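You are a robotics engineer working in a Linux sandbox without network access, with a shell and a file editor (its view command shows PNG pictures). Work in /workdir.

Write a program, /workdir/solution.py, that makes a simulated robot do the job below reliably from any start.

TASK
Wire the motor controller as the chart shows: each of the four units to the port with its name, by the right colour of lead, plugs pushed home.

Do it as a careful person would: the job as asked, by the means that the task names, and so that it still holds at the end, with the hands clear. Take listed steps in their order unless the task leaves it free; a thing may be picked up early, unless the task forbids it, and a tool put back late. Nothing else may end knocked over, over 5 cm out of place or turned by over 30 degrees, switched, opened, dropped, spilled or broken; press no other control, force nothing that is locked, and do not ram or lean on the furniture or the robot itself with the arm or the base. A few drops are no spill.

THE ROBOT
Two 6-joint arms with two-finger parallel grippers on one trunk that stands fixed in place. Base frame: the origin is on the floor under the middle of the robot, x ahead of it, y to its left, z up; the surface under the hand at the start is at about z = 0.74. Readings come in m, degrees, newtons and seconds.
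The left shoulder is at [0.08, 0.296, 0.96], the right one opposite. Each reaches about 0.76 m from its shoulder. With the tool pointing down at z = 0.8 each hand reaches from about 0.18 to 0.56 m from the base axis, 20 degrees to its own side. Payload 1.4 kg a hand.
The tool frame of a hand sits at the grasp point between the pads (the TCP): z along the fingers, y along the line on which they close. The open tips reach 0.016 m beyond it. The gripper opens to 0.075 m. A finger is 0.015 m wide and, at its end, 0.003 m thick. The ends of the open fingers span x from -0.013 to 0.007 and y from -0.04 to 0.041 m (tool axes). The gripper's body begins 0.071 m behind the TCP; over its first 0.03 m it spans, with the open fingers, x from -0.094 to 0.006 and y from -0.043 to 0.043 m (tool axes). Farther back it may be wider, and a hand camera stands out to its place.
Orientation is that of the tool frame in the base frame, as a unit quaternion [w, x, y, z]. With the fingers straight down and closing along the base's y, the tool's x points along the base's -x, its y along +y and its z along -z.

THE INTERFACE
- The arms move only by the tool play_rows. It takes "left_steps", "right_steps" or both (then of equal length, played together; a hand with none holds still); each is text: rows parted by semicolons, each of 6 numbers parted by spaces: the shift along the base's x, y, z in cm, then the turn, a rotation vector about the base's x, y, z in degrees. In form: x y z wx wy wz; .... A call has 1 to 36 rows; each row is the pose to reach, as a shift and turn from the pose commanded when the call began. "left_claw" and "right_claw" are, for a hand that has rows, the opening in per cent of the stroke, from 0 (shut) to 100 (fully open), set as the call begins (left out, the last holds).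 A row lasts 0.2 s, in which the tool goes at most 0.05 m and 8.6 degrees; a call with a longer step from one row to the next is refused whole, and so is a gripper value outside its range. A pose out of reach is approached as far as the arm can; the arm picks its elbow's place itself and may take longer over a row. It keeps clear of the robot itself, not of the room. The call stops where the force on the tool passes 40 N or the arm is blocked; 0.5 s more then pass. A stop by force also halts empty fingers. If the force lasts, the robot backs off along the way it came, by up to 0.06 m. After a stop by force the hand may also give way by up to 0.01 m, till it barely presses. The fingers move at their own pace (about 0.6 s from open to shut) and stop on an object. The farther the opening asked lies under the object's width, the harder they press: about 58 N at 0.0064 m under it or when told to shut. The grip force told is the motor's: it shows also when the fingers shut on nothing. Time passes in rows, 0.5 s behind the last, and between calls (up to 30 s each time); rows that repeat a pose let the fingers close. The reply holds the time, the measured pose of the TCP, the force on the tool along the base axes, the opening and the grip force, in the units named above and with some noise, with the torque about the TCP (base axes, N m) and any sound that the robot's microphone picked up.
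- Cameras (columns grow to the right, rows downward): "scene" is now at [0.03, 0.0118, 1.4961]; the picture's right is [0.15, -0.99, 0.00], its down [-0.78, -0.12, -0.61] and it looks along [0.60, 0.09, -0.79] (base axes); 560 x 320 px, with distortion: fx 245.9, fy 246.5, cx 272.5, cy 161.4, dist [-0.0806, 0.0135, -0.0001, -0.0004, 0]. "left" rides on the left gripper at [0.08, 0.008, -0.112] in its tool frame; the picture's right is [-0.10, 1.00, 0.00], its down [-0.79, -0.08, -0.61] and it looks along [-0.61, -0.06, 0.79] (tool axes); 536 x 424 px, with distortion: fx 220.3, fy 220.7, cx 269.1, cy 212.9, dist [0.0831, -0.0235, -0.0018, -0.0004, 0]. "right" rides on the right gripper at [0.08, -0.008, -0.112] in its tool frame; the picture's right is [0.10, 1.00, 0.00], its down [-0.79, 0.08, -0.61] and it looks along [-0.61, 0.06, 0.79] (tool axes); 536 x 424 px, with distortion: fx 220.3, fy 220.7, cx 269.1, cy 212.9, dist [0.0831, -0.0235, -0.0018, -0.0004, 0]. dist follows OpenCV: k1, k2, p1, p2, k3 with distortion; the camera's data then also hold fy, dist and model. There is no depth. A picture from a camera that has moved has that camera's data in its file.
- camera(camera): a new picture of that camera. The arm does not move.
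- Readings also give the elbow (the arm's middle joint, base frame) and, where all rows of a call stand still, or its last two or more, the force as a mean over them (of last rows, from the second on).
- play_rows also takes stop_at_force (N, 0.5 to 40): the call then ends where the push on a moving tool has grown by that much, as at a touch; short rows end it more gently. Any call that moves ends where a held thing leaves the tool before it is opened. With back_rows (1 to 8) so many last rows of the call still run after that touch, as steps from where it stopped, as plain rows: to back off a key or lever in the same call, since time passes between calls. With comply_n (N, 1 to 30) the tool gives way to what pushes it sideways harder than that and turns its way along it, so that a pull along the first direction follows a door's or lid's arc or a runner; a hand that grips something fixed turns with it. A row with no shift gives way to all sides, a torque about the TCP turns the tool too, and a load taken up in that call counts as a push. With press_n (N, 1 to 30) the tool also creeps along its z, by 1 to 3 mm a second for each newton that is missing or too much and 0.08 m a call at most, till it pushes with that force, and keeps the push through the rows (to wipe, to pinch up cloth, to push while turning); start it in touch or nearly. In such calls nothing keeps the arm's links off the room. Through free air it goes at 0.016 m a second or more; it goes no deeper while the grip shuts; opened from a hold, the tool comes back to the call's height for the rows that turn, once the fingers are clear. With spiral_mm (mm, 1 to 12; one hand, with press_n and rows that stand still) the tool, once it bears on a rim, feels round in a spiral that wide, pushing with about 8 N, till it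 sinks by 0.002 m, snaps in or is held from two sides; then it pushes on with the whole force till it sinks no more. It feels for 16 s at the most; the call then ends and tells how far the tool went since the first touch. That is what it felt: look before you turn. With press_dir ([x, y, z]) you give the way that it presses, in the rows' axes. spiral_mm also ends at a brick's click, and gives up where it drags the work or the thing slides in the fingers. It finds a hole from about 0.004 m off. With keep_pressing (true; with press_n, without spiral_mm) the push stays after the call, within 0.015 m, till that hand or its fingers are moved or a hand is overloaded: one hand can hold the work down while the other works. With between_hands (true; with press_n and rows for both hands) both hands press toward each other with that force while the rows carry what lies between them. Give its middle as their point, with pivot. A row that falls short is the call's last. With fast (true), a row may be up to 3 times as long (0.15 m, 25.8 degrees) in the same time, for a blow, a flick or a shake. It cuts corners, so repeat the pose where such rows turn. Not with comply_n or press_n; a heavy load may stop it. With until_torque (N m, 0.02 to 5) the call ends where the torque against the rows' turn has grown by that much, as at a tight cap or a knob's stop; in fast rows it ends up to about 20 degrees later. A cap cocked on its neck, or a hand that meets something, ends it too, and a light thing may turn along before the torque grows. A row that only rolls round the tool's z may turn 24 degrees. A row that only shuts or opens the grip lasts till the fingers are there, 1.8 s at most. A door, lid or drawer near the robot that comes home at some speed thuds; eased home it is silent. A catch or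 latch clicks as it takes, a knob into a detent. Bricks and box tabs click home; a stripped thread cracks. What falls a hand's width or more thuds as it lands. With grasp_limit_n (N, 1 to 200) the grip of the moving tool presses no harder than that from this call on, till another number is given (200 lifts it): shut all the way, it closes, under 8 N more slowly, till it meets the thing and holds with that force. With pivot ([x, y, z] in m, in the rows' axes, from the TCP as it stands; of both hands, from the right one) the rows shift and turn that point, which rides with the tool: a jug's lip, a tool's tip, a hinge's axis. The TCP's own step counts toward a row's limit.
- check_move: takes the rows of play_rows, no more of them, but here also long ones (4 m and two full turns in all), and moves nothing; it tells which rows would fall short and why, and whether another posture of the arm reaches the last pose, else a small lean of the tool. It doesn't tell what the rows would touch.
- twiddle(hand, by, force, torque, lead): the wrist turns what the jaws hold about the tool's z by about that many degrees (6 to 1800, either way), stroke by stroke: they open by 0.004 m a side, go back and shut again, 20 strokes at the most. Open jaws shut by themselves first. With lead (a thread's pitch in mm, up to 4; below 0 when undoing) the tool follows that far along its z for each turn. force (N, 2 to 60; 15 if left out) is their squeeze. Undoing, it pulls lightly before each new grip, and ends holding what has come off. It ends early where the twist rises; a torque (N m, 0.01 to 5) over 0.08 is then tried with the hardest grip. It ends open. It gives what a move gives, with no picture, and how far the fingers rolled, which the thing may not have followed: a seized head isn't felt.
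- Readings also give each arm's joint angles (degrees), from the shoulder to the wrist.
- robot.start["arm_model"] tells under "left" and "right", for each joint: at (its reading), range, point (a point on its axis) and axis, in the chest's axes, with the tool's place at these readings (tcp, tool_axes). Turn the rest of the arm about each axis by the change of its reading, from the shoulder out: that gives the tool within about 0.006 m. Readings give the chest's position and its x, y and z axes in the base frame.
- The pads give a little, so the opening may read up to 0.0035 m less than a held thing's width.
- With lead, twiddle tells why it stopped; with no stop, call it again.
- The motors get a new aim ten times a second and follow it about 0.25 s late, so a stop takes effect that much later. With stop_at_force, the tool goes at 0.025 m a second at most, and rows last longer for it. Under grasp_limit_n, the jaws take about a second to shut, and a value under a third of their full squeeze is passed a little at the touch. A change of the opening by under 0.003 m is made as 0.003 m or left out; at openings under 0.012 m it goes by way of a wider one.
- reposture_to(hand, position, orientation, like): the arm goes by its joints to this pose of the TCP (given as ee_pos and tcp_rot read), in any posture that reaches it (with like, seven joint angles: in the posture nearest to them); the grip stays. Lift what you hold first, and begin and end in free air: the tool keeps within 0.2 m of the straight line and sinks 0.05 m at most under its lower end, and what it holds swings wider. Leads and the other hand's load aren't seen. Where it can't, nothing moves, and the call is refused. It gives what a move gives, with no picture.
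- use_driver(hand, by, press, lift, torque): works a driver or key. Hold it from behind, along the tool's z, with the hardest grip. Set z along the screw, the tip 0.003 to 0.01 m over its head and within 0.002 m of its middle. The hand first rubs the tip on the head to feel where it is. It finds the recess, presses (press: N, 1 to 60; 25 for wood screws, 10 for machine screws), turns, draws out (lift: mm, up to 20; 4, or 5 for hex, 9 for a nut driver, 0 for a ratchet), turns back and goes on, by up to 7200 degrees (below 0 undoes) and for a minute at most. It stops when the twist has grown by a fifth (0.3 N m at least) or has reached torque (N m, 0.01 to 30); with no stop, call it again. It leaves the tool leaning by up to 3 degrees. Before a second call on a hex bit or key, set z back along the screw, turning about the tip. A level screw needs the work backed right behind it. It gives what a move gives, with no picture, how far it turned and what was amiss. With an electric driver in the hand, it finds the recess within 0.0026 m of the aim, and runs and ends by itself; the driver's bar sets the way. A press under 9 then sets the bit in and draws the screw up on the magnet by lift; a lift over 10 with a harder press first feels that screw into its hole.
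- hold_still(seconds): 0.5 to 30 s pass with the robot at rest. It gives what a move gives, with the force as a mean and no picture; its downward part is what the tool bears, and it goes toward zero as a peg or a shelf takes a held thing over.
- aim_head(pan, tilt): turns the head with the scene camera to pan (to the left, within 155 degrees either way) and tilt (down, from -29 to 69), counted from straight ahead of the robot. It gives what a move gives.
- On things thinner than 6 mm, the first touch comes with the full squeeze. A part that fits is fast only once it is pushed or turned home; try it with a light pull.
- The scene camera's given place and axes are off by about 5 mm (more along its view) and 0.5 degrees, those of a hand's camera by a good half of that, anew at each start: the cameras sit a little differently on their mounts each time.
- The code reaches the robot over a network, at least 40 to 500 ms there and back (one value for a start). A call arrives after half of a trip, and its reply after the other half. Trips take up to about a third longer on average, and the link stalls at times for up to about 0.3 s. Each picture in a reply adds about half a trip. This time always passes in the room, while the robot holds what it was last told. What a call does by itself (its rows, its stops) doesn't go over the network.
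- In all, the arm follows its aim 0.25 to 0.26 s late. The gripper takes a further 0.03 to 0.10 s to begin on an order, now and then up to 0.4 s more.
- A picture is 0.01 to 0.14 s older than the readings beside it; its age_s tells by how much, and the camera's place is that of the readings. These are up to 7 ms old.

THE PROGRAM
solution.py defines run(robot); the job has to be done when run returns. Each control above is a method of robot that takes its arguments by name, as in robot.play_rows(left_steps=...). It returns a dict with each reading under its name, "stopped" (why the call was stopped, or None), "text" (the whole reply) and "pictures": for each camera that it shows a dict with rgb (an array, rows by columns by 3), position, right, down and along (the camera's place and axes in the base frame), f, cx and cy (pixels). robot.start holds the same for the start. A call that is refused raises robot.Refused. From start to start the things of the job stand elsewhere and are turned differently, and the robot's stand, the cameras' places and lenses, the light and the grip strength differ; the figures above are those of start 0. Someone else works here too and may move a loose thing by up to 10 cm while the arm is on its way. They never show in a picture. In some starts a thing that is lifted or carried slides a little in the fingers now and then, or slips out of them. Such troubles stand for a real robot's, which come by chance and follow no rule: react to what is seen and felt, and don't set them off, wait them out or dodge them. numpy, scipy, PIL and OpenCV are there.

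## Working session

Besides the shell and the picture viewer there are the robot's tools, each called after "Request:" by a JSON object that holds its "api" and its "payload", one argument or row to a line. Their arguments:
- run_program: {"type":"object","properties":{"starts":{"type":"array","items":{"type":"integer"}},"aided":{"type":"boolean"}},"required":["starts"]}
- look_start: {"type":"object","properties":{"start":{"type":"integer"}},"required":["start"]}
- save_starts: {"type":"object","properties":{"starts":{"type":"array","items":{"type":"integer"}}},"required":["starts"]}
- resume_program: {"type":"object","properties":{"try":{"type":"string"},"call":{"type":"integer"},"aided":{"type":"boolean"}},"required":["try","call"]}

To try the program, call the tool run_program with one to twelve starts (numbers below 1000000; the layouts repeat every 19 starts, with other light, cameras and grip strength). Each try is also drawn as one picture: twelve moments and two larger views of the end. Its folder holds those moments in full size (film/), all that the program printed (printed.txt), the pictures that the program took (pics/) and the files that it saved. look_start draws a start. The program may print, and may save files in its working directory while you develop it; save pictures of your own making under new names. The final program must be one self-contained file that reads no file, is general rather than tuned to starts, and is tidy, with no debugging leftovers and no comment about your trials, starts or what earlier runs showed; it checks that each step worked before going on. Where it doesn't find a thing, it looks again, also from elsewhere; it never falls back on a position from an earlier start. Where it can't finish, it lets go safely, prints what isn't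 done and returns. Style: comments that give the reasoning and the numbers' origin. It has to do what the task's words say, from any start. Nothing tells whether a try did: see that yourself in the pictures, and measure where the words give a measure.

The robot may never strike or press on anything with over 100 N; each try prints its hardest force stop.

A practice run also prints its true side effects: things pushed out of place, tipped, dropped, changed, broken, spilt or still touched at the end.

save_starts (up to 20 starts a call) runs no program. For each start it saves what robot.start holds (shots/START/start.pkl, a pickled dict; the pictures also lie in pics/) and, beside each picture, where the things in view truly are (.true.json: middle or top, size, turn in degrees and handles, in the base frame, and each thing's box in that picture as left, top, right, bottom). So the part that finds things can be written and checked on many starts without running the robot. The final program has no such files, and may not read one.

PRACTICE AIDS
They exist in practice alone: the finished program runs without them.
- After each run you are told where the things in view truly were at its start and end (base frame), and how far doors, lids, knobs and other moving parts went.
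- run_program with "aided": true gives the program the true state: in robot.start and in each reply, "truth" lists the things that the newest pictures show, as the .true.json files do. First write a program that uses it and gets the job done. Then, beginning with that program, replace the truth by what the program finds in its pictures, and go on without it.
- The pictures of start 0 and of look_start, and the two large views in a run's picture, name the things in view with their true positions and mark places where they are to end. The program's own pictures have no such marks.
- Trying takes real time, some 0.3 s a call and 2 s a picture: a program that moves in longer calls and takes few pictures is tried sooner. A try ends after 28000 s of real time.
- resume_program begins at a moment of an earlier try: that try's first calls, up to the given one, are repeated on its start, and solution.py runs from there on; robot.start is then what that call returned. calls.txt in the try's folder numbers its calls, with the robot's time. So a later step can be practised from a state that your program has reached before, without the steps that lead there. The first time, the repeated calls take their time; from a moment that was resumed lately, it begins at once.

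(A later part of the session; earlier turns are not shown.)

```bash
cd /workdir && cat src/b_vision.py
```

```text
# ---------------------------------------------------------------------------------------- vision
class View:
    """A white-balanced picture with its camera's lens and pose."""

    def __init__(self, picture):
        rgb = np.asarray(picture["rgb"], np.float32)
        high, low = rgb.max(2), rgb.min(2)
        pale = rgb[(low > .6 * high) & (high > 60) & (high < 250)]      # table, wall and paper
        cast = pale.sum(0) + 1
        self.rgb = np.minimum(rgb / cast, 255 / cast.max()) * cast.mean()   # glare stays white
        self.grey = self.rgb.mean(2)
        self.lens = np.array([[picture["f"], 0, picture["cx"]],
                              [0, picture["fy"], picture["cy"]], [0, 0, 1]], float)
        self.distortion = np.array(picture["dist"], float)
        axes = Rotation.from_matrix(np.transpose([picture[k] for k in ("right", "down", "along")]))
        self.pose = frame(picture["position"], np.degrees(axes.as_rotvec()))
        self.rings = {}                                                 # socket number: pixel

    def project(self, points, pose=None):
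        pose = self.pose if pose is None else pose
        seen = (points - pose[..., None, :3, 3]) @ pose[..., :3, :3]
        x, y = np.moveaxis(seen[..., :2] / np.maximum(seen[..., 2:], 1e-3), -1, 0)
        k1, k2, p1, p2, k3 = self.distortion
        r = np.minimum(x * x + y * y, 3.2)              # the polynomial folds back farther out
        gain = 1 + r * (k1 + r * (k2 + r * k3)) + 2 * np.clip(p1 * y + p2 * x, -.1, .1)
        bent = np.stack([x * gain + p2 * r, y * gain + p1 * r], -1)
        return bent * self.lens.diagonal()[:2] + self.lens[:2, 2]

    def shows(self, pixels, border=4):
        size = np.array(self.grey.shape[::-1])
        return np.all((pixels > border) & (pixels < size - 1 - border), -1)

    def sample(self, image, points):
        """What an image of this view holds at a 2-D array of points in space."""
        return read_pixels(image, self.project(points))

    def paint(self, image, points, value):
        """Fill the outline of a convex body."""
        outline = np.clip(self.project(points), -2000, 2000).astype(np.float32)
        cv2.fillConvexPoly(image, np.int32(cv2.convexHull(outline) * 16), value, shift=4)

    def purity(self, colour):
        """The colour's saturation, which hardly depends on light and shade."""
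        return chroma(self.rgb, colour) / (self.rgb.max(2) + 15)    # 15 grey levels mute dark grain


def chroma(rgb, colour):
    """How much of the colour each pixel holds; at an edge it goes with the share covered."""
    hue = cv2.cvtColor(rgb, cv2.COLOR_RGB2HSV)[..., 0] / 2
    off = np.abs((hue - HUES[colour] + 90) % 180 - 90)
    width = 11 if colour in ("red", "yellow") else 20       # these two are only 24 apart
    return np.ptp(rgb, axis=2) * np.clip((width - off) / 4, 0, 1)


def read_pixels(image, pixels):
    return cv2.remap(image, np.clip(pixels, -9, 9999).astype(np.float32), None, cv2.INTER_CUBIC)


def find_bench(view):
    """The bench frame in the base frame, and how well a drawing of the boxes matches there."""
    cell, level = .003, TABLE_Z + .04
    xs, ys = np.arange(-.12, .065, cell), np.arange(-.37, .37, cell)
    wide_xs, wide_ys = np.arange(.2, .85, cell), np.arange(-.7, .7, cell)
    bench, score = frame((.5, 0, TABLE_Z)), -1
    yaw = 0
    for turns in (np.arange(-24, 25, 4), np.arange(-3, 3.1, .5)):
        drawing = np.ones_like(view.grey)
        for box, red in zip(BOXES, BOX_REDS):
            view.paint(drawing, apply(bench, corners(box)), .6 * red)   # the sides lie in shade
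            view.paint(drawing, apply(bench, corners(box)[1::2]), red)
        pattern = view.sample(drawing, apply(bench, grid(xs, ys, level - TABLE_Z)[:, :, 0]))
        matches = []
        for turn in yaw + turns:
            plane = apply(frame(turn=turn * Z), grid(wide_xs, wide_ys, level)[:, :, 0])
            fit = cv2.matchTemplate(view.sample(view.rgb[..., 0], plane), pattern,
                                    cv2.TM_CCOEFF_NORMED)
            matches.append((fit.max(), turn, *np.unravel_index(fit.argmax(), fit.shape)))
        score, yaw, i, j = max(matches)
        bench = frame(turn=yaw * Z) @ frame((wide_xs[i] - xs[0], wide_ys[j] - ys[0], TABLE_Z))
    return bench, score


def read_chart(view):
    """For each colour the two sockets that its line on the chart joins, or None if unclear.

    The lines leave the four units, and enter the four ports, as upright stubs at even spacing.
    Each way to give the four names a colour is scored by how well both rows of stubs fit it.
    """
    cell = .004                                         # on an upright plane behind the boxes
    plane = grid(.22, np.arange(.4, -.4, -cell), np.arange(0, .25, cell))[0].swapaxes(0, 1)
    stubs = {}
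    for colour in HUES:
        lines = view.sample(chroma(view.rgb, colour), plane)
        thin = cv2.morphologyEx(lines, cv2.MORPH_TOPHAT, np.ones((1, 7)))
        upright = cv2.erode(cv2.dilate(thin, np.ones((1, 4))), np.ones((5, 1)))
        stubs[colour] = np.minimum(upright / max(.6 * upright.max(), 15), 1)

    def row_fit(colours, pitches):
        return max(sum(np.roll(stubs[colour], (round(k * pitch * slope), -round(k * pitch)), (0, 1))
                       for k, colour in enumerate(colours)).max()
                   for pitch in pitches / cell for slope in np.arange(-.32, .33, .08))

    # On that plane the units are about 98 mm apart and the ports 66 mm.
    spread = np.linspace(.85, 1.15, 7)
    scores = sorted((row_fit(order, .098 * spread)
                     + row_fit([order[UNITS.index(name)] for name in PORTS], .066 * spread), order)
                    for order in permutations(HUES))
    (second, _), (best, order) = scores[-2:]
    DBG['chart'] = (round(best, 1), round(second, 1), order); say('chart', DBG['chart']) #DBG
    if best < 5 or best < second + 1:                   # of 8 stubs
        return None
    return {colour: (k, len(UNITS) + PORTS.index(UNITS[k])) for k, colour in enumerate(order)}


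def ring_candidates(view, socket, reach):
    """Pixels near a socket's expected place that look like a dark hole in a bright ring."""
    cell = .0005
    offsets = np.arange(-reach, reach, cell)
    patch = view.sample(view.grey, socket + grid(offsets, offsets, 0)[:, :, 0])
    radius = np.hypot(*np.mgrid[-13:14, -13:14]) * cell
    disc = np.float32(radius < .0062)                   # well inside the 18 mm ring
    pattern = np.clip((radius - .002) / .0017, 0, 1)    # the hole and its chamfer
    pattern = (pattern - np.average(pattern, weights=disc)) * disc
    total, squares, match = (cv2.filter2D(image, -1, kernel) for image, kernel in
                             ((patch, disc), (patch ** 2, disc), (patch, pattern / norm(pattern))))
    score = match / np.sqrt(np.maximum(squares - total ** 2 / disc.sum(), 0) + disc.sum() * 5 ** 2)
    peaks = (score == cv2.dilate(score, np.ones((9, 9)))) & (score > .72)
    found = []
    for i, j in np.argwhere(peaks[14:-14, 14:-14]) + 14:
        fine = [(a - c) / (a - 2 * b + c - 1e-9) / 2
                for a, b, c in (score[i - 1:i + 2, j], score[i, j - 1:j + 2])]
        pixel = view.project(socket + np.r_[offsets[[i, j]] + cell * np.array(fine), 0])[0]
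        if view.shows(pixel, 10):
            found.append(pixel)
    return found


def match_rings(candidates, expected, covariance):
    """The largest set of (socket, pixel) pairs that one error of the camera's pose explains.

    The ports look alike and an uncalibrated arm can be off by their pitch, so each pair is tried
    as a seed and grown by the pair that agrees best with those taken before.
    """
    def surprise(pairs):
        rows = [2 * socket + k for socket in pairs for k in (0, 1)]
        miss = np.concatenate(list(pairs.values())) - expected[rows]
        return miss @ np.linalg.solve(covariance[np.ix_(rows, rows)], miss)

    def merit(pairs):
        return 16 * len(pairs) - surprise(pairs) if pairs else 0        # 16: four sigma a ring

    best = {}
    for seed in candidates:
        pairs, grown = None, dict([seed])
        while grown is not pairs:
            pairs = grown
            grown = max([pairs] + [{**pairs, socket: pixel} for socket, pixel in candidates
                                   if socket not in pairs], key=merit)
        best = max(best, pairs, key=merit)
    return best


def outline_points(view, plug):
    """Points of the body (plug's frame) that lie on its outline, and the outline's normals."""
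    turns = np.linspace(0, 2 * np.pi, 40, endpoint=False)
    rim = np.c_[np.cos(turns), np.sin(turns), 0 * turns]
    rim *= PLUG_RADIUS / norm(rim, 3.6, axis=1, keepdims=True)      # corners rounded by 4 mm
    along_rim = np.roll(rim, -1, 0) - np.roll(rim, 1, 0)
    eye = apply(inv(plug), view.pose[:3, 3])
    aside = np.cross(unit((rim - eye) * (1, 1, 0)), eye)[:, 2]
    spots = [(rim[k] + z * Z, .001 * Z)
             for k in (aside.argmin(), aside.argmax()) for z in np.linspace(-.0115, .0115, 12)]
    aside = np.abs(aside) / np.abs(aside).max()
    for end in (-1, 1):
        in_view = end * eye[2] > PLUG_HALF              # then the far rim makes the outline
        cone = in_view and end < 0                      # which the cone hides in the middle
        part = ((rim @ eye < 0) == in_view) & (aside >= .6 * cone) & (aside < (.92 if cone else .75))
        spots += zip(rim[part] + end * PLUG_HALF * Z, along_rim[part])
    points, tangents = map(np.array, zip(*spots))
    pixels = view.project(apply(plug, points))
    normals = unit(view.project(apply(plug, points + tangents)) - pixels)[:, ::-1] * (1, -1)
    outward = np.sum(normals * (pixels - view.project(plug[:3, 3])), 1, keepdims=True)
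    return points, normals * np.sign(outward)


def fit_plug(views, colour, guess, doubt, hidden=None):
    """Fit the body's outline to the colour's edges in some views.

    doubt is the guess's uncertainty in its own axes: three shifts (mm) and two turns. hidden tells
    which points a view cannot see. Returns the pose and, for each view, the share of the outline
    that was found.
    """
    def posed(x):
        return guess @ frame(x[:3] / 1000, (x[3], x[4], 0))

    def misses(x):
        return [np.sum((view.project(apply(posed(x), points)) - edges) * normals, 1)
                for view, points, normals, edges, _ in found]

    def residuals(x, soft):
        """Neighbouring edge points share their errors, so each counts as good to 0.6 pixels only,
        and strays count ever less (Cauchy's loss)."""
        miss = np.concatenate(misses(x)) / .6
        return np.r_[np.sign(miss) * soft * np.sqrt(np.log1p((miss / soft) ** 2)), x / doubt]

    # Shade moves the chroma's edge inward and blur the purity's outward: take their mean.
    images = [cv2.GaussianBlur(np.sqrt(chroma(view.rgb, colour) * view.purity(colour)), (0, 0), .7)
              for view in views]
    x = np.zeros(5)
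    for reach in (8, 6, 4, 3, 2):                       # pixels to either side of the outline
        steps = np.arange(-reach, reach + .01, .1)
        found = []
        for view, image in zip(views, images):
            points, normals = outline_points(view, posed(x))
            places = apply(posed(x), points)
            across = view.project(places)[:, None] + normals[:, None] * steps[:, None]
            inner, outer = (read_pixels(image, across + way * normals[:, None]) for way in (-1, 1))
            drop = inner - outer
            edges = across[np.arange(len(drop)), drop.argmax(1)]
            shown = view.shows(edges) & (~hidden(view, places) if hidden else True)
            keep = shown & (drop.max(1) > max(.5, .3 * np.median(drop.max(1))))
            found.append((view, points[keep], normals[keep], edges[keep], max(shown.sum(), 10)))
        x = least_squares(residuals, x, args=(reach / 2,), max_nfev=15).x
    DBG['fit'] = found, misses(x) #DBG
    return posed(x), [np.sum(np.abs(m) < 1) / f[-1] for m, f in zip(misses(x), found)]


def open_table(view, image, seated, level=0):
    """The image without what the boxes and seated plugs hide of a surface at that height."""
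    image = image.copy()
    for box in (*BOXES, *FITTINGS[:2], *SEATED[list(seated)]):
        if box[1, 2] > level:
            view.paint(image, np.maximum(corners(box, .003), (-9, -9, level)), 0)
    return image


def find_plugs(view, colour, seated):
    """Poses of the plugs of this colour on the table before the boxes, the clearest first."""
    plane = grid(np.arange(-.32, 0, .001), np.arange(-.62, .62, .001), PLUG_RADIUS)[:, :, 0]
    top = view.sample(open_table(view, view.purity(colour), seated, PLUG_RADIUS), plane)
    disc = cv2.getStructuringElement(cv2.MORPH_ELLIPSE, (9, 9))     # fits a plug but no cable
    thick = cv2.morphologyEx(cv2.blur(top, (3, 3)), cv2.MORPH_OPEN, disc, borderValue=0)
    count, labels = cv2.connectedComponents(np.uint8(thick > .3))
    found = []
    for label in range(1, count):
        blob = (labels == label) & (thick > .6 * thick[labels == label].max())
        if 150 < blob.sum() < 1100:                                 # a plug covers 430 square mm
            middle = plane[blob].mean(0)
            axis = np.linalg.svd(plane[blob] - middle, full_matrices=False)[2][0]
            # The cable leaves by a black cone, the darker of the two ends.
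            beyond = np.outer((.018, .020, .022, .024), axis)
            ahead, behind = view.sample(view.grey, middle + np.stack([beyond, -beyond])).mean(1)
            found.append((thick[blob].mean() * min(blob.sum(), 400),
                          lying_plug(middle, heading(axis if ahead > behind else -axis))))
    return [plug for _, plug in sorted(found, key=lambda item: -item[0])]


def find_cable(view, colour, seated):
    """Points, 2 mm apart, where a lead of this colour lies on the table.

    From the head a cable is about a pixel wide and only tints the table, so it is told from the
    table's colour around it. The nearer the camera, the purer its own colour has to be as well.
    """
    plane = grid(np.arange(-.29, .11, .002), np.arange(-.59, .59, .002), .003)[:, :, 0]
    top = cv2.blur(view.sample(view.rgb, plane), (3, 3)).clip(0, 255)
    table = np.float32(cv2.medianBlur(np.uint8(top), 21))
    tint = chroma((top + 30) / (table + 30), colour)
    purity = cv2.blur(view.sample(open_table(view, view.purity(colour), seated), plane), (3, 3))
    return plane[(tint > np.maximum(.6 * cv2.dilate(tint, np.ones((7, 7))), .06))
                 & (purity > .2 - .4 * np.minimum(norm(plane - view.pose[:3, 3], axis=2), .45))]


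def carve_leads(views, seated):
    """For each colour the points in space, 3 mm apart, that have it in some views from the hands:
    in two thirds of those that can see them, and in one more."""
    colours = [np.dstack([np.clip((view.purity(colour) - .1) / .2, 0, 1) for colour in HUES])
               for view in views]
    free = np.ones_like(views[0].grey)
    views[0].paint(free, apply(views[0].pose, SHUT_HAND), 0)
    leads = {colour: [] for colour in HUES}
    for level in np.arange(.003, .18, .003):
        layer = grid(np.arange(-.29, .13, .003), np.arange(-.5, .5, .003), level)[:, :, 0]
        votes = 0
        for view, image in zip(views, colours):
            pixels = view.project(layer)
            sees = read_pixels(open_table(view, free, seated, level), pixels)
            sees *= norm(layer - view.pose[:3, 3], axis=2) < .42    # a cable is two pixels wide
            votes = votes + sees[..., None] * (read_pixels(image, pixels) - 2 / 3)
        # Blue things throw their colour on the space above them.
        for box in (BOXES[BLUE_BOX], *FITTINGS[:2]):
            votes[inside(box, layer, (.007, .007, .04)), list(HUES).index("blue")] = 0
        for k, colour in enumerate(HUES):
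            leads[colour].append(layer[votes[..., k] > 1])
    return {colour: np.vstack(layers) for colour, layers in leads.items()}


def follow_lead(points, root):
    """Beads on the middle line of a lead, and how far along it each lies from a root."""
    tree = cKDTree(points)
    beads = .007 * np.unique(np.round(points / .007), axis=0)
    for _ in range(3):
        beads = np.array([points[near].mean(0) for near in tree.query_ball_point(beads, .011)])
    beads = np.r_[[root], beads]
    hops = norm(beads[:, None] - beads, axis=2)
    # Hidden stretches are jumped for a toll in whole metres, so the remainder is still the length.
    toll, along = np.divmod(dijkstra(hops + (hops // .025) ** 2, indices=0), 1)
    return beads[toll < 20], along[toll < 20]


def plug_evidence(view, colour, socket):
    """How much of a plug of this colour shows on a socket, from 0 to about 0.8."""
    across = unit(np.cross(SOCKETS[socket] - view.pose[:3, 3], Z))
    steps = grid(np.arange(-.014, .0141, .002), np.arange(-.004, .032, .002))
    patch = view.sample(view.purity(colour), SOCKETS[socket] + steps @ [across, Z])
    return cv2.blur(patch, (11, 6), borderType=cv2.BORDER_CONSTANT).max()   # the body's size
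```

```bash
cd /workdir && cat src/d_plan.py; ls dev runs | head -150
```

```text
# -------------------------------------------------------------------------------------- planning
# A finger is a wedge (tool frame): its face toward the camera runs along z, its back slopes away
# at 49 degrees, and it thickens from 3 mm at the tip to 30 mm at the root.
TIP = np.array([-.003, 0, .016])
SLIM = .026                                     # an opening that leaves 6 mm beside a plug
Grasp = namedtuple("Grasp", "arm pose opening purpose")     # to "plug" in, "move" or "pull" out


@lru_cache
def hand_points(opening):
    """Points on the fingers, the gripper's body, the wrist and the camera (tool frame)."""
    points = [TIP + share * (root - TIP) + (tip_x * (1 - share), y, 0)
              for share in np.linspace(0, 1, 14) ** 1.4
              for tip_x, root in ((0, (-.079, 0, -.049)), (.003, (-.04, 0, -.06)),
                                  (.006, (.005, 0, -.069)))
              for y in np.outer((-1, 1), opening / 2 + np.array([0, .003 + .027 * share])).ravel()]
    bodies = (grid(np.linspace(-.094, .006, 5), np.linspace(-.046, .046, 5), (-.071, -.101)),
              grid((-.084, -.044, -.004), (-.04, 0, .04), (-.14, -.17, -.2)),
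              grid((.04, .07, .105), (-.03, 0, .03), (-.098, -.14)))
    return np.vstack([points] + [body.reshape(-1, 3) for body in bodies])


def in_fingers(hand, points, narrow, wide):
    """Which points the fingers cover, 1 mm to spare, on their way between two openings."""
    x, y, z = np.moveaxis(apply(inv(hand), points), -1, 0)
    back = TIP[2] + .001 - z
    return ((back > 0) & (back < .09) & (x < .005) & (x > TIP[0] - 1.17 * back)
            & (np.abs(y) >= narrow / 2) & (np.abs(y) < wide / 2 + .003 + .33 * back))


class Obstacles:
    """The boxes with all that stands on them, some loose plugs and some points of cable."""

    def __init__(self, seated, plugs=(), cables=(), more=()):
        boxes = (*BOXES, *FITTINGS, *TABS, BACKDROP, *SEATED[list(seated)], *np.array(more))
        self.frames = inv([frame(box.mean(0)) for box in boxes] + list(plugs))
        self.halves = np.array([(box[1] - box[0]) / 2 for box in boxes]
                               + [(PLUG_RADIUS, PLUG_RADIUS, PIN_TIP)] * len(plugs))
        self.cables = np.vstack([np.zeros((0, 3)), *cables])

    def distance(self, points):
        local = points @ self.frames[:, :3, :3].swapaxes(1, 2) + self.frames[:, None, :3, 3]
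        beyond = np.abs(local) - self.halves[:, None]
        return (norm(np.maximum(beyond, 0), axis=2) + np.minimum(beyond.max(2), 0)).min()

    def clearance(self, poses, opening):
        return self.distance(np.vstack([apply(pose, hand_points(opening)) for pose in poses]))


def backed(pose, distance):
    return pose @ frame(-distance * Z)


def lifted(pose, height):
    return moved(pose, max(height - pose[2, 3], 0) * Z)


def grasp_pose(place, floor, yaw, lean, roll, opening):
    """The hand astride a place, with its lower fingertip down at the height floor."""
    pose = tool_pose(place, yaw, lean, roll) @ frame(-TIP)
    across = np.cross(pose[:3, 1], frame(turn=yaw * Z)[:3, 0])
    lowest = apply(pose, hand_points(opening))[:, 2].min()
    return moved(pose, across * (floor - lowest) / across[2])


def usable(grasp, obstacles, room):
    """Whether the hand can come and go along its fingers, with so much room."""
    way = [backed(grasp.pose, distance) for distance in (0, .012, .025, .04, .06)]
    return grasp.arm.reaches(way[0], way[-1]) and obstacles.clearance(way, grasp.opening) > room


def snagged(grasp, obstacles):
    """Whether another lead, and not just a stray point or two, lies where the fingers close."""
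    return in_fingers(grasp.pose, obstacles.cables, 0, grasp.opening).sum() > 2


def alike(first, second):
    """Whether one look serves both grasps."""
    change = gap(first.pose, second.pose)
    return first.arm is second.arm and norm(change[:3]) < .02 and norm(change[3:]) < 25


def ready_grasps(arms, plug):
    """Grasps from which a plug on the table can be stood up, the best first.

    The fingers come from the cable's side and make about 58 degrees with the plug. At 49 their
    backs would lie on the table; past 62 the camera would touch it at the low sockets. The pads
    square the plug as they close, so they may start a little askew or rolled.
    """
    options = sorted(product((0, -10, 10), (0, -8, 8, -15, 15), (0, 3)),
                     key=lambda option: np.abs(option) @ (1, 1, 2))
    for arm, (askew, roll, steeper) in product(arms, options):
        opening = SLIM + .003 * bool(askew)
        pose = grasp_pose(plug[:3, 3], 0, heading(-plug[:3, 2]) + askew, 58 + steeper - 90, roll,
                          opening)
        yield Grasp(arm, pose, opening, "plug")


def moving_grasps(arms, plug):
    """Grasps from above, only to lay a plug down elsewhere, the best first."""
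    floor = plug[2, 3] - PLUG_RADIUS + .002             # higher up the pads ride off the round edges
    options = sorted(product((0, -12, 12), (0, -15, 15, -30, 30), (0, -.007, .007)),
                     key=lambda option: np.abs(option) @ (2, 1, 3000))
    for (roll, lean, along), arm, flip in product(options, arms, (180, 0)):
        pose = grasp_pose(apply(plug, along * Z), floor - .0015 * bool(roll),
                          heading(plug[:3, 2]) + flip, lean, roll, .022)
        yield Grasp(arm, pose, .022, "move")


def cable_grasps(arms, beads, along, skip):
    """Pinches on a lead, each with its place along it, from so far short of its end backward.

    The tips pass the cable by 8 mm; where it lies on something they can only bear on that, which
    is less sure.
    """
    pieces = []
    for distance in np.arange(skip, along.max() - .1, .015):
        k = np.abs(along.max() - distance - along).argmin()
        piece = beads[norm(beads - beads[k], axis=1) < .016]
        _, spread, axes = np.linalg.svd(piece - piece.mean(0))
        if len(piece) > 4 and spread[0] > 3 * spread[1]:                # one plain strand
            floor = max(box[1, 2] for box in (TABLE, *TABS, *BOXES, *FITTINGS)
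                        if inside(box, beads[k], (.004, .004, 1)) and box[1, 2] < beads[k, 2])
            depth = min(.008, beads[k, 2] - floor + .0015)
            pieces.append((distance + .03 * (depth < .008), k, axes[0], depth))
    options = sorted(product(pieces, (0, -12, 12, -25, 25, -40, 40), (0, -15, 15, -30, 30, 45),
                             (0, -20, 20)),
                     key=lambda option: 1000 * option[0][0] + np.abs(option[1:]) @ (1.5, .5, 2))
    for ((_, k, course, depth), roll, lean, askew), arm, flip in product(options, arms, (0, 180)):
        pose = tool_pose(beads[k], heading(course) + flip + askew, lean, roll) @ frame(-TIP)
        if abs(pose[:3, 0] @ course) > .7:                              # it runs across the pads
            past = unit(pose[:3, 2] - (pose[:3, 2] @ course) * course)
            yield Grasp(arm, moved(pose, depth * past), .016, "pull"), along[k]


def pulling_way(grasp, goal, anchors, length):
    """The hand's stops that take a pinched cable clear of the boxes and down to a goal (x, y).

    length is the cable between the pinch and a seated plug. A fifth of it is left slack, as it may
    have to pass round other plugs.
    """
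    start = apply(grasp.pose, TIP)
    height = max(start[2] + .025, .14 if start[0] > TABS[0, 1, 0] else 0)
    stops = np.array([(*start[:2], height), (*goal, height), (*goal, .025)])
    for anchor in anchors:
        tether = max(.8 * length, norm(start - anchor))
        stops = anchor + unit(stops - anchor) * norm(stops - anchor, axis=1)[:, None].clip(0, tether)
    return [moved(grasp.pose, stop - start) for stop in stops]


def upright(held, socket, yaw, offset, tilt=(0, 0)):
    """The hand's pose that stands a held plug on its pin, at an offset (mm: ahead, left, up) from
    a socket, and with a tilt about the first two of these axes. The hand leans no farther than
    its camera allows; the socket makes up the rest."""
    hand = tool_pose((0, 0, 0), 0, min(angle(held[:3, 2], Z), 62))
    hand = frame(turn=np.degrees(np.cross((hand @ held)[:3, 2], -Z)) * X) @ hand
    hand = moved(hand, -apply(hand @ held, PIN_TIP * Z))
    return frame(SOCKETS[socket], yaw * Z) @ frame(np.array(offset) / 1000, (*tilt, 0)) @ hand


def watching_pose(arm, place, worker):
    """Where the free hand's camera sees a place from as far to the worker's side as it can."""
    busy = cKDTree(apply(worker, hand_points(SLIM)))
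    options = sorted(product((85, 75, 65, 55, 45), (.18, .21, .24, .27, .3, .34, .38)),
                     key=lambda option: option[1] / np.sin(np.radians(option[0])) ** 2)
    for aside, distance in options:
        around = frame(turn=(heading(worker[:3, 2]) - arm.side * aside) * Z)
        eye = place + apply(around, (-distance, 0, .15))
        for lean, swivel in product((35, 45), (0, 15, 30)):
            hand = tool_pose(eye, arm.bearing(eye) - arm.side * swivel, lean)
            hand = hand @ frame(-arm.mount[:3, 3])
            x, y, z = apply(inv(hand @ arm.mount), place)
            points = apply(hand, hand_points(0))
            if (abs(x) < .7 * z and -.8 * z < y < -.22 * z      # the fingers hide the lower half
                    and arm.reaches(hand) and busy.query(points)[0].min() > .045
                    and points[:, 0].max() < BACKDROP[0, 0]):
                return hand
    raise Trouble(f"the {arm.name} camera cannot watch the socket")


def sweeping_poses(arm):
    """Poses for looking over an arm's half of the row: from the front, and twice from above with
    the camera turned to the side, the second time as far out as the arm reaches."""
    for x, ys, z, swivel, lean, roll in ((-.16, (.35, .2, .05), .16, 0, 15, 0),
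                                         (-.09, (.03, .17, .31), .2, -95, -20, 25),
                                         (.07, (.31, .21, .11, .01), .2, -95, -20, 25)):
        for y in ys:
            places = grid(x - np.arange(0, .1, .02), y * arm.side, z).reshape(-1, 3)
            poses = (tool_pose(place, arm.bearing(place) + swivel * arm.side, lean, roll * arm.side)
                     for place in places)
            yield from islice(filter(arm.reaches, poses), 1)


dev:
ba.py
base0.py
build.py
collect.py
devtail.py
errfit.py
fits.py
inject.py
lg.sh
lint.py
log.sh
mkres.py
mont.py
multi.py
pack.py
packaim.py
rep.py
resume.py
rings.py
sfm.py
show.py
sub.py
t_bench.py
t_c2.py
t_c3.py
t_c4.py
t_cab.py
t_cab2.py
t_cal.py
t_carve.py
t_e2.py
t_edge.py
t_fit.py
t_head.py
t_hv.py
t_lay.py
t_mod.py
t_mod2.py
t_mod3.py
t_obs.py
t_obs2.py
t_pitch.py
t_pull.py
t_pull2.py
t_ring.py
t_scene.py
t_seat.py
t_st.py
t_sw.py
t_tap.py
t_tv.py
t_watch.py
tr.py
vis.py

runs:
002_start13
003_start0
004_start0
004_start2
004_start8
005_start0
006_start2
007_start0
008_start0
008_start2
008_start26
008_start3
008_start8
009_start0
010_start2
011_start2
012_start2
013_start2
014_start2
015_start2
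016_start1
016_start2
016_start8
017_start0
017_start10
017_start11
017_start13
017_start16
017_start18
017_start3
017_start4
017_start5
017_start6
017_start7
017_start9
018_start10
019_start18
020_start12
020_start13
020_start14
020_start16
020_start18
020_start5
020_start7
020_start9
021_start12
022_start12
023_start5
024_start12
025_start5
026_start18
027_start1
027_start15
027_start17
027_start2
027_start24
027_start28
027_start31
027_start32
027_start37
027_start8
029_start19
029_start22
029_start23
029_start25
029_start29
029_start30
029_start35
029_start36
030_start100
030_start101
031_start102
031_start103
031_start104
031_start105
031_start106
031_start107
031_start108
031_start109
031_start110
031_start111
032_start104
032_start38
032_start39
032_start40
032_start41
032_start42
033_start19
033_start23
033_start25
033_start36
034_start22
034_start29
```

```bash
cd /workdir/dev && cat t_ring.py && cat t_seat.py && cat devtail.py && cat mkres.py && cat resume.py && cat inject.py && ls ../runs | tail -12 && ls ../runs/034_start50 && ls ../data
```

```text
from vis import *
R=[];ims=[]
off=grid(np.arange(-.009,.0091,.001),np.arange(-.009,.0091,.001),.002)[:,:,0]; disc=norm(off[...,:2],axis=2)<.0091
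for a in aims(*sys.argv[1:]):
    V=[unraw(r) for r in a['views']]; P=SOCKETS[a['socket']]+off
    sc={c:(np.minimum(*[v.sample(v.purity(c),P) for v in V])>.25)[disc].sum() for c in HUES}
    if a['socket']==2: sc['blue']=0
    c=max(sc,key=sc.get); R.append(sc[c])
    if sc[c]>3:
        print(a['name'],a['colour'],a['socket'],c,sc[c],end=' | ')
        for v in V:
            u=v.project(SOCKETS[a['socket']])[0]; kk=norm(v.pose[:3,3]-SOCKETS[a['socket']])*9; S=150; M=np.array([[-kk,0,S/2+kk*u[0]],[0,-kk,S*.65+kk*u[1]]])
            im=cv2.warpAffine(v.rgb*1.4,M,(S,S),flags=cv2.INTER_CUBIC).clip(0,255).astype(np.uint8)[...,::-1].copy(); cv2.putText(im,a['name'],(2,12),0,.4,(0,255,255)); ims.append(im)
print(len(R)); sheet(ims[:40],10)
from vis import *
H=Counter()
for run in sorted(glob.glob('/workdir/runs/'+sys.argv[1])):
    L=pickle.load(open(run+'/log.pkl','rb')); lines=[l.split() for l in open(run+'/log.txt')]; B=pickle.load(open(run+'/views.pkl','rb'))[0][5]
    for w in lines:
        if len(w)>1 and w[1]=='==': col=w[2]; k=SOCKET_NAMES.index(w[3]+' '+w[4])
        if len(w)>1 and w[1]=='!' and 'snap' in w[-1]:
            c=int(w[0]); seq=[]
            for i in range(c,len(L)):
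                for t in L[i][2].get('truth',[]):
                    if t['name']==col+' plug' and norm((apply(B,t['centre'])-SOCKETS[k])[:2])<.025 and L[i][0]=='camera':
                        e=(round((t['centre'][2]-.74-SOCKETS[k,2])*1000),t['tilt'])
                        if not seq or seq[-1][1:]!=e: seq.append((i,*e))
            if seq: H[seq[-1][1]]+=1
            if seq and (max(e[1] for e in seq)>16 or seq[-1][2]>4): print(run[-7:],c,col,k,seq[:4],seq[-1])
print(sorted(H.items()))
import pickle as _pk, time as _time, traceback as _tb
DBG={}
np.set_printoptions(precision=4,suppress=True,linewidth=200)
_f=None; _LOG=[]; _VIEWS=[]
def say(*a):
    global _f
    if not _LOG: return
    if _f is None: _f=open('log.txt','w')
    print(len(_LOG)-1,*a,file=_f,flush=True)
def mm(v): return (np.asarray(v)*1000).round(1)
def pz(T): return '%s az %.0f el %.1f'%(mm(T[:3,3]),heading(T[:3,2]),90-angle(T[:3,2],Z))
class Spy:
    def __init__(s,r): s._r=r; s.start=r.start; s.Refused=r.Refused; _LOG.append(('start',{},r.start))
    def __getattr__(s,n):
        def f(**k):
            r=getattr(s._r,n)(**k); q=dict(r); q.pop('text',None)
            q['pictures']={c:{a:b for a,b in p.items() if a!='rgb'} for c,p in r.get('pictures',{}).items()}
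            _LOG.append((n,k,q))
            if r.get('stopped') or r.get('heard'): say('   !',n,r.get('stopped'),r.get('heard'))
            return r
        return f
_main=globals().get('run')
def run(robot):
    t=_time.time(); c=_time.process_time()
    try: _main(Spy(robot))
    except Exception: say(_tb.format_exc()); print(_tb.format_exc()[-400:])
    finally:
        say('real s',round(_time.time()-t),'cpu',round(_time.process_time()-c)); _pk.dump(_LOG,open('log.pkl','wb')); _pk.dump(_VIEWS,open('views.pkl','wb'))
def spy_view(arm,v,before):
    g=gap(before,v.pose); v.call=len(_LOG)-1
    _VIEWS.append((v.call,arm.name,v.pose,v.rings,arm.errors,arm.base,arm.mount))
    if DBG.get('v',1) and (norm(g[:3])>.0015 or not v.rings): say('   look',arm.name[0],sorted(v.rings),mm(g[:3]),g[3:].round(2))
_FITS=[]
def spy_fit(views,plug):
    _FITS.append([(v.call,v.pose,plug,f[3]) for v,f in zip(views,DBG['fit'][0])]); _pk.dump(_FITS,open('fits.pkl','wb'))
def truth(colour,plug):
    T=[t for _,_,r in _LOG[-2:] for t in r.get('truth',[]) if t['name']==colour+' plug']
    if not T: return ''
    c=apply(plug,-.0017*Z); t=min(T,key=lambda t:norm(t['centre']-c))
    return 'TRUE %s tilt %s'%(mm(t['centre']-c).round(),t.get('tilt'))
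_CK={}
def checkpoint(job,*extra):
    r,job.link.robot=job.link.robot,None; pics=job.link.readings.pop('pictures',None)
    st=lambda o:{k:v for k,v in o.__dict__.items() if k not in ('link','arms')}
    _CK[len(_LOG)-1]=_pk.dumps((st(job),[st(a) for a in job.arms],extra)); job.link.robot=r; _pk.dump(_CK,open('ck.pkl','wb'))
def restore(robot,blob):
    import base64,zlib
    j,arms,extra=_pk.loads(zlib.decompress(base64.b64decode(blob))); job=Job.__new__(Job); job.__dict__.update(j); job.link=Link(robot); job.link.sounds="snap"*len(job.seated); job.arms=[]
    for d in arms: a=Arm.__new__(Arm); a.__dict__.update(d); a.link=job.link; job.arms.append(a)
    return job,extra

def _ray(self, pixel):
    flat = cv2.undistortPoints(np.reshape(pixel, (1, 1, 2)), self.lens, self.distortion)
    return unit(self.pose[:3, :3] @ np.r_[flat.ravel(), 1])
View.ray=_ray
# mkres.py BODYFILE|turns run:call ... -> solution.py that goes on from the checkpoint at/before each call (picked by the robot's time)
import sys,pickle,base64,zlib,glob,os
body=sys.argv[1]; B={}
for a in sys.argv[2:]:
    r,c=a.split(':'); run=glob.glob('/workdir/runs/'+r)[0]; C=pickle.load(open(run+'/ck.pkl','rb')); L=pickle.load(open(run+'/log.pkl','rb'))
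    c=max(k for k in C if k<=int(c) and (not body.isdigit() or not pickle.loads(C[k])[2]))
    pos=[x[2]['left_ee_pos']+x[2]['right_ee_pos']+[x[2]['time']/1e4] for x in L[:c+1] if 'left_ee_pos' in x[2]][-1]
    n=len(open(run+'/calls.txt').read().strip().splitlines())-(len(L)-1)
    B[tuple(pos)]=base64.b64encode(zlib.compress(C[c])); print('resume',run.split('/')[-1],c+n)
src='_B=%r\ndef _main(robot):\n    r=robot.hold_still(seconds=.5); robot.start={**robot.start,**r}; p=np.r_[r["left_ee_pos"],r["right_ee_pos"],r["time"]/1e4]\n    job,extra=restore(robot,_B[min(_B,key=lambda k:norm(k-p))])\n'%B
src+=('    job.turns.clear(); DBG["turns"]=%s; job.work()\n'%body) if body.isdigit() else ''.join('    '+l for l in open(body))
open('/workdir/tmp/res.py','w').write(src); os.system('python /workdir/dev/build.py /workdir/tmp/res.py')
# resume.py RUN CALL [turns] -> solution.py that goes on from the last survey checkpoint <= CALL
import sys,pickle,base64,zlib,glob,os
run=glob.glob('/workdir/runs/'+sys.argv[1])[0]; C=pickle.load(open(run+'/ck.pkl','rb'))
c=max(k for k in C if k<=int(sys.argv[2]) and not pickle.loads(C[k])[2])
open('/workdir/tmp/res.py','w').write('DBG["turns"]=%s\ndef _main(robot):\n    restore(robot,%r)[0].work()\n'%((sys.argv+['16'])[3],base64.b64encode(zlib.compress(C[c]))))
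os.system('python /workdir/dev/build.py /workdir/tmp/res.py'); print('resume',run.split('/')[-1],c)
_aim=Job.aim; _rng=[]; _drops=[]
def _aim2(self,arm,colour,socket):
    if not _rng: _rng.append(np.random.default_rng(int(abs(self.base[0,3])*1e7)))
    if len(_drops)>=3 or socket in _drops or _rng[0].random()>.45: return _aim(self,arm,colour,socket)
    _drops.append(socket); yaw=arm.bearing(SOCKETS[socket]); back=_rng[0].choice([0,0,30,60,100])
    arm.back_off(.05); self.travel(arm, lifted(upright(arm.held, socket, yaw, (-100, 0, 0)), .125)); arm.go(upright(arm.held, socket, yaw, (-back, 0, 40+back*.3)), .02)
    arm.grip(.03); say('DROP',back); raise Trouble('injected: it leaves')
Job.aim=_aim2
def print(*a,_p=print,**k):
    if 'Setback' not in str(a[0]): _p(*a,**k)
033_start19
033_start23
033_start25
033_start36
034_start22
034_start29
034_start30
034_start43
034_start45
034_start46
034_start50
034_start52
calls.txt
ck.pkl
film
film.png
fits.pkl
log.pkl
log.txt
pics
printed.txt
solution.py
views.pkl
032_start104.pkl
032_start38.pkl
032_start39.pkl
032_start40.pkl
032_start41.pkl
032_start42.pkl
033_start19.pkl
033_start23.pkl
033_start25.pkl
033_start36.pkl
034_start22.pkl
034_start29.pkl
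034_start30.pkl
034_start43.pkl
034_start45.pkl
034_start46.pkl
034_start50.pkl
aim
```

```bash
cd /workdir/dev && python tr.py '034*' && python t_seat.py '03[34]*' | tail -30; python t_seat.py '03[01]*' | tail -30; cat vis.py
```

```text
22 gp:t gu:!SLIP@114 gu:L gu:tt13 yp:t17 yu:Lx5 yu:<thud>!SLIP@324 bp:t20 bu:t20 rp:!SLIP@423 ru:t13 rp:D rp:t17 yu:L yu:t20 1560s
29 gp:!SLIP@72 gu:L gu:!SLIP@109 gu:D gu:t!FORCE@207L gp:L gp:t17 gu:t13 yp:!SLIP@328 yp:t20 yu:L yu:t13 bu:t13 bp:t20 ru:t17 rp:t20 1404s
30 gp:t20 gu:<thud>!SLIP@110 gu:D gu:t17 yp:t17 yu:t13 bu:!SLIP@295 bu:L bu:tt17 bp:!SLIP@378 bp:D bp:L bp:t20 rp:t17 ru:t13 1369s
43 gp:L gp:!SLIP@89 gu:!SLIP@107 gp:D gp:!WIDTH@182 gp:!FIT@200L gp:L gu:D gu:ttttt!NOHOLE@353L gu:t13 yp:!SLIP@421 yp:!WIDTH@445 yp:L yp:t20 yu:L yu:t17 bp:t13 bu:t13 ru:t17 rp:D rp:!FIT@760L rp:Lx3 rp:t!BLOCKED@871L gp:L gp:!FIT@920L gp:L gp:t23 rp:!MOVED@1018 rp:L!FORCE@1050 rp:!SPOT@1063 rp:!FIT@1086L rp:L rp:t17 3803s
45 gp:L gp:t13 gu:!SLIP@137 gu:D gu:Lx2 gu:t23r!NOSNAP@283Lx2 yp:!SLIP@366 yp:D yp:t17 yu:D yu:t17 bu:Lx6 bp:L bp:t20 rp:t17 ru:t13 gu:Lx6 bu:t23r gu:Lx4 gu:t!BLOCKED@1090L gu:t23r!NOSNAP@1146L 3173s
46 gp:t17 gu:!SLIP@113 gu:L gu:t13 yp:t20 yu:t13 bu:!SLIP@260 bp:<thud>!SLIP@279 bp:t17 bu:D bu:L bu:!WIDTH@406 bu:!FIT@424L bu:L rp:t17 ru:t13 bu:!FIT@540Lx2 bu:L bu:!FIT@623L bu:!MOVED@650 bu:L bu:!FIT@691L bu:t!BLOCKED@736L bu:L bu:!FIT@784L bu:t13 2520s
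50 gp:t20 gu:!SLIP@116 gu:D gu:t17 yp:t20 yu:t13 bp:t23r!NOSNAP@333L bu:<thud>!SLIP@363 bp:t23r!NOSNAP@405L bu:D bp:L bp:<thud>!SLIP@507 bp:D!WIDTH@565 bp:L bu:t17 rp:t20 ru:t13 bp:L bp:t23r!FORCE@761L bp:t23r 1996s
52 gp:!SLIP@77 gu:!SLIP@97 gp:!ROOM@143x5 gu:!ROOM@363x5 yp:!SLIP@559 yu:t17 yp:D yp:t17 bu:t13 bp:t17 rp:t13 ru:t20 gp:!ROOM@879x6 gu:!ROOM@1143x6 gp:!ROOM@1407x6 gu:!ROOM@1671x6 2829s
start45 962 blue 1 [(972, 18, 3), (1107, 19, 3)] (1107, 19, 3)
start50 810 blue 7 [(820, 19, 1)] (820, 19, 1)
[(15, 52), (16, 38), (19, 2)]
import sys,pickle,json,glob; sys.path[:0]=['/workdir/tmp']
from lib import *
def pic(f):
    p=json.load(open(f[:-3]+'json')); p['rgb']=cv2.imread(f)[...,::-1]; return p
def crop(v,plug,edges=(),half=28,S=280,img=None):
    c=v.project(plug[:3,3])[0]; k=S/2/half; M=np.array([[k,0,S/2-k*c[0]],[0,k,S/2-k*c[1]]])
    im=cv2.warpAffine(v.rgb if img is None else np.dstack([img]*3),M,(S,S),flags=cv2.INTER_CUBIC).clip(0,255).astype(np.uint8)[...,::-1].copy()
    for u in v.project(np.r_[apply(plug,outline_points(v,plug)[0]),[apply(plug,PIN_TIP*Z)]]): cv2.circle(im,tuple(np.int32(M@np.r_[u,1])),1,(255,255,255),-1)
    for u in edges: cv2.circle(im,tuple(np.int32(M@np.r_[u,1])),1,(255,0,255),-1)
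    for u in v.project(SOCKETS).clip(-999,999): cv2.drawMarker(im,tuple(np.int32(M@np.r_[u,1])),(255,255,0),0,8)
    return im
def sheet(ims,n=6,f='/workdir/tmp/a.png'):
    ims=list(ims); ims+=[ims[0]*0]*(-len(ims)%n); cv2.imwrite(f,np.vstack([np.hstack(ims[i:i+n]) for i in range(0,len(ims),n)]))
def views(run):
    out={}
    for call,name,pose,rings,errors,base,mount in pickle.load(open(run+'/views.pkl','rb')):
        out[call]=lambda call=call,name=name,pose=pose,rings=rings,errors=errors,base=base,mount=mount:_v(run,call,name,pose,rings,errors,base,mount)
    return out
def _v(run,call,name,pose,rings,errors,base,mount):
    v=View(pic(picfile(run,call))); v.pose=pose; v.rings=rings; v.name=name; v.call=call
    a=Arm.__new__(Arm); a.name=name; a.side=1 if name=='left' else -1; a.errors=errors; a.base=base; a.mount=mount; v.arm=a
    return v

import functools
@functools.lru_cache
def picmap(run):
    L=pickle.load(open(run+'/log.pkl','rb')); calls=[i for i,(n,k,r) in enumerate(L) if n=='camera']
    F=sorted(glob.glob(run+'/pics/*.png'),key=lambda f:int(f.split('/')[-1].split('_')[0])); F=[f for f in F if '/000_' not in f]
    return dict(zip(calls,F[-len(calls):]))
def picfile(run,call): return picmap(run)[call]
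def job_at(run,call):
    """The job as it was at the last checkpoint <= call, with the readings of that call."""
    import base64,zlib
    C=pickle.load(open(run+'/ck.pkl','rb')); L=pickle.load(open(run+'/log.pkl','rb')); R={}
    for x in L[:call+1]: R.update(x[2])
    class Rb: start=R; Refused=KeyError
    return restore(Rb,base64.b64encode(zlib.compress(C[max(k for k in C if k<=call)])))
def unraw(r):
    v=View({**r['meta'],'rgb':cv2.imdecode(np.frombuffer(r['png'],np.uint8),1)[...,::-1]}); v.truth=r['truth']; v.call=r['call']
    if 'v' in r: _,v.name,v.pose,v.rings,v.errors,v.base,v.mount=r['v']; v.hand=v.pose@inv(v.mount)
    else: v.pose=r['base']@v.pose; v.base=r['base']
    return v
def sweeps(g='*'):
    for f in sorted(glob.glob('/workdir/data/%s.pkl'%g)): yield from pickle.load(open(f,'rb'))[0]
def heads(g='*'):
    for f in sorted(glob.glob('/workdir/data/%s.pkl'%g)): yield from pickle.load(open(f,'rb'))[1]
BGR=dict(red=(0,0,255),yellow=(0,190,230),green=(0,170,0),blue=(255,80,0))
class Plot:
    """top view over front view, k px per m"""
    def __init__(s,name,k=800):
        s.k=k; s.im=np.full((int(.58*k),int(.94*k),3),255,np.uint8); cv2.putText(s.im,name,(2,12),0,.45,(0,0,0)); s.im[-1]=0; s.im[:,-1]=0
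        for b in (*BOXES,*FITTINGS):
            for a,c in zip(s.uv(b[0]),s.uv(b[1])): cv2.rectangle(s.im,a,c,(170,170,170))
    def uv(s,p): return (int((.47-p[1])*s.k),int((.15-p[0])*s.k)),(int((.47-p[1])*s.k),int((.57-p[2])*s.k))
    def dots(s,P,c,r=1):
        for p in P:
            for u in s.uv(p): cv2.circle(s.im,u,r,BGR.get(c,c),-1 if r<3 else 1)
def aims(g='*'):
    for f in sorted(glob.glob('/workdir/data/aim/%s.pkl'%g)): yield from pickle.load(open(f,'rb'))Traceback (most recent call last):
  File "/workdir/dev/t_seat.py", line 4, in <module>
    L=pickle.load(open(run+'/log.pkl','rb')); lines=[l.split() for l in open(run+'/log.txt')]; B=pickle.load(open(run+'/views.pkl','rb'))[0][5]
                  ~~~~^^^^^^^^^^^^^^^^^^^^^
FileNotFoundError: [Errno 2] No such file or directory: '/workdir/runs/030_start100/log.pkl'
```

```bash
cd /workdir/dev && cat lg.sh show.py multi.py; sh lg.sh 034_start50 295 340; sh lg.sh 034_start50 770 830; ls ../runs/034_start50/pics | wc -l; ls ../runs/034_start50/film
```

```text
# lg.sh RUN from to [grep -v pattern]
awk -v a=$2 -v b=$3 '$1>=a && $1<=b' /workdir/runs/$1/log.txt | grep -v "${4:-XXXX}" | tr -s ' ' | cut -c1-150
# show.py RUN scale calls...
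from vis import *
run=glob.glob('/workdir/runs/'+sys.argv[1])[0]; k=float(sys.argv[2]); ims=[]
for c in sys.argv[3:]:
    c=min(picmap(run),key=lambda x:abs(x-int(c)+.1)); im=cv2.imread(picfile(run,c))
    if im.shape[1]==560: im=cv2.resize(im[50:262,130:398],(536,424),interpolation=cv2.INTER_CUBIC)
    im=cv2.resize(im,None,fx=k,fy=k,interpolation=cv2.INTER_AREA); cv2.putText(im,str(c),(2,12),0,.45,(0,255,255)); ims.append(im)
sheet(ims,min(len(ims),int(3.1/k)),'/workdir/tmp/b.png')
# multi.py PREFIX scale start:call ... : full pictures from several runs
from vis import *
k=float(sys.argv[2]); ims=[]
for a in sys.argv[3:]:
    r,c=a.split(':'); run=glob.glob('/workdir/runs/%s*_start%s'%(sys.argv[1],r))[0]
    c=max(x for x in picmap(run) if x<=int(c)); im=cv2.imread(picfile(run,c))
    if im.shape[1]==560: im=cv2.resize(im[50:262,130:398],(536,424),interpolation=cv2.INTER_CUBIC)
    im=cv2.resize(im[:300],None,fx=k,fy=k,interpolation=cv2.INTER_AREA); cv2.putText(im,'%s:%d'%(r,c),(2,12),0,.45,(0,255,255)); ims.append(im)
sheet(ims,min(len(ims),int(3.1/k)),'/workdir/tmp/b.png')
297 survey r(-250,-292,-92) r(-222,243,85) b(-188,-244,-95) b(-179,291,88) ev 2:0.50 6:0.52
297 == blue KEYS port
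299 look r [] [0. 0. 0.] [0. 0. 0.]
299 see [-184.7 -241.7 7.1] az -97 el -0.1 [1.]
300 grasp right plug [-183.9 -235.8 15.2] az -97 el -58.0
303 look r [] [0. 0. 0.] [0. 0. 0.]
303 near [ 0.6 -0.7 0. ] -0.1 0.79
304 down [-0.4 -0.4 0.5]
305 held 0.0132 [-0.4 0. 10.1] az 0 el 32.2
309 yaw 26 26 post [ 3.8 36.7 189.2] az -26 el -55.2
310 look r [] [0. 0. 0.] [0. 0. 0.]
311 ring [None, None]
311 fit [-0. -0.6 0.5] [ 0.1 -0. ] [0.86] TRUE [-3. 3. 1.] tilt 1
311 fit [-0.9 -0. 0.1] [-0. -0.] [0.83 0.67] TRUE [-2. 3. 1.] tilt 1
311 fit [ 0.2 -0. 0.2] [ 0. -2.2] [0.81 0.83] TRUE [-2. 3. 1.] tilt 1
322 fit [ 0.3 -0. 2.5] [ 0. -0.] [0.88] TRUE [-3. 2. 1.] tilt 1
322 tap 0.7 0 [0.3 0.5 1.3] [-2.6 0. -7.3] sunk 6.0
331 PUSH 23r [-10.2 -0.5 -19.1] [ 1. 2. 19.]
333 TROUBLE the plug does not snap into the KEYS port
337 lay [-115. -150. 8.] az -75 el 0.0 0.015
778 survey b(-119,-150,-96) ev 2:0.50 6:0.52
778 == blue KEYS port
780 look r [] [0. 0. 0.] [0. 0. 0.]
780 see [-115.8 -150.2 7.1] az -97 el -0.1 [0.69]
781 grasp right plug [-116.4 -144.1 17.2] az -85 el -57.1
785 look r [] [0. 0. 0.] [0. 0. 0.]
785 near [0.7 0.4 0. ] -0.1 0.5
786 down [0.4 2.2 2.9]
787 held 0.0145 [-1. 0. 14.9] az 0 el 31.8
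791 yaw 26 26 post [ 1.2 36.9 188.3] az -26 el -55.6
792 look r [] [0. 0. 0.] [0. 0. 0.]
793 look l [] [0. 0. 0.] [0. 0. 0.]
793 ring [None, None]
793 fit [-0. -0.1 0.7] [ 0.1 -0. ] [0.79] TRUE [-3. 2. 1.] tilt 1
793 fit [-1.8 0. -0. ] [ 0.1 -0. ] [0.88 0.74] TRUE [-1. 3. 1.] tilt 1
793 fit [ 0. -0. 0.2] [ 0.1 -2.3] [0.86 0.74] TRUE [-1. 3. 1.] tilt 1
803 look l [] [0. 0. 0.] [0. 0. 0.]
803 fit [-1.2 -0. 2.4] [ 0. -0.] [0.92] TRUE [-3. 2. 1.] tilt 2
803 tap 0.7 0 [ 0.1 -0. 0.3] [-2.4 -0.5 -8.4] sunk 5.9
810 ! play_rows None snap
812 PUSH 23r [ -9.1 0.1 -20.2] [ 3. 2. 19.]
820 survey ev 2:0.50 6:0.52
820 END []
820 real s 1996 cpu 83
356
00_0s.png
01_71s.png
02_143s.png
03_267s.png
04_512s.png
05_670s.png
06_795s.png
07_1013s.png
08_1286s.png
09_1450s.png
10_1603s.png
11_1692s.png
```

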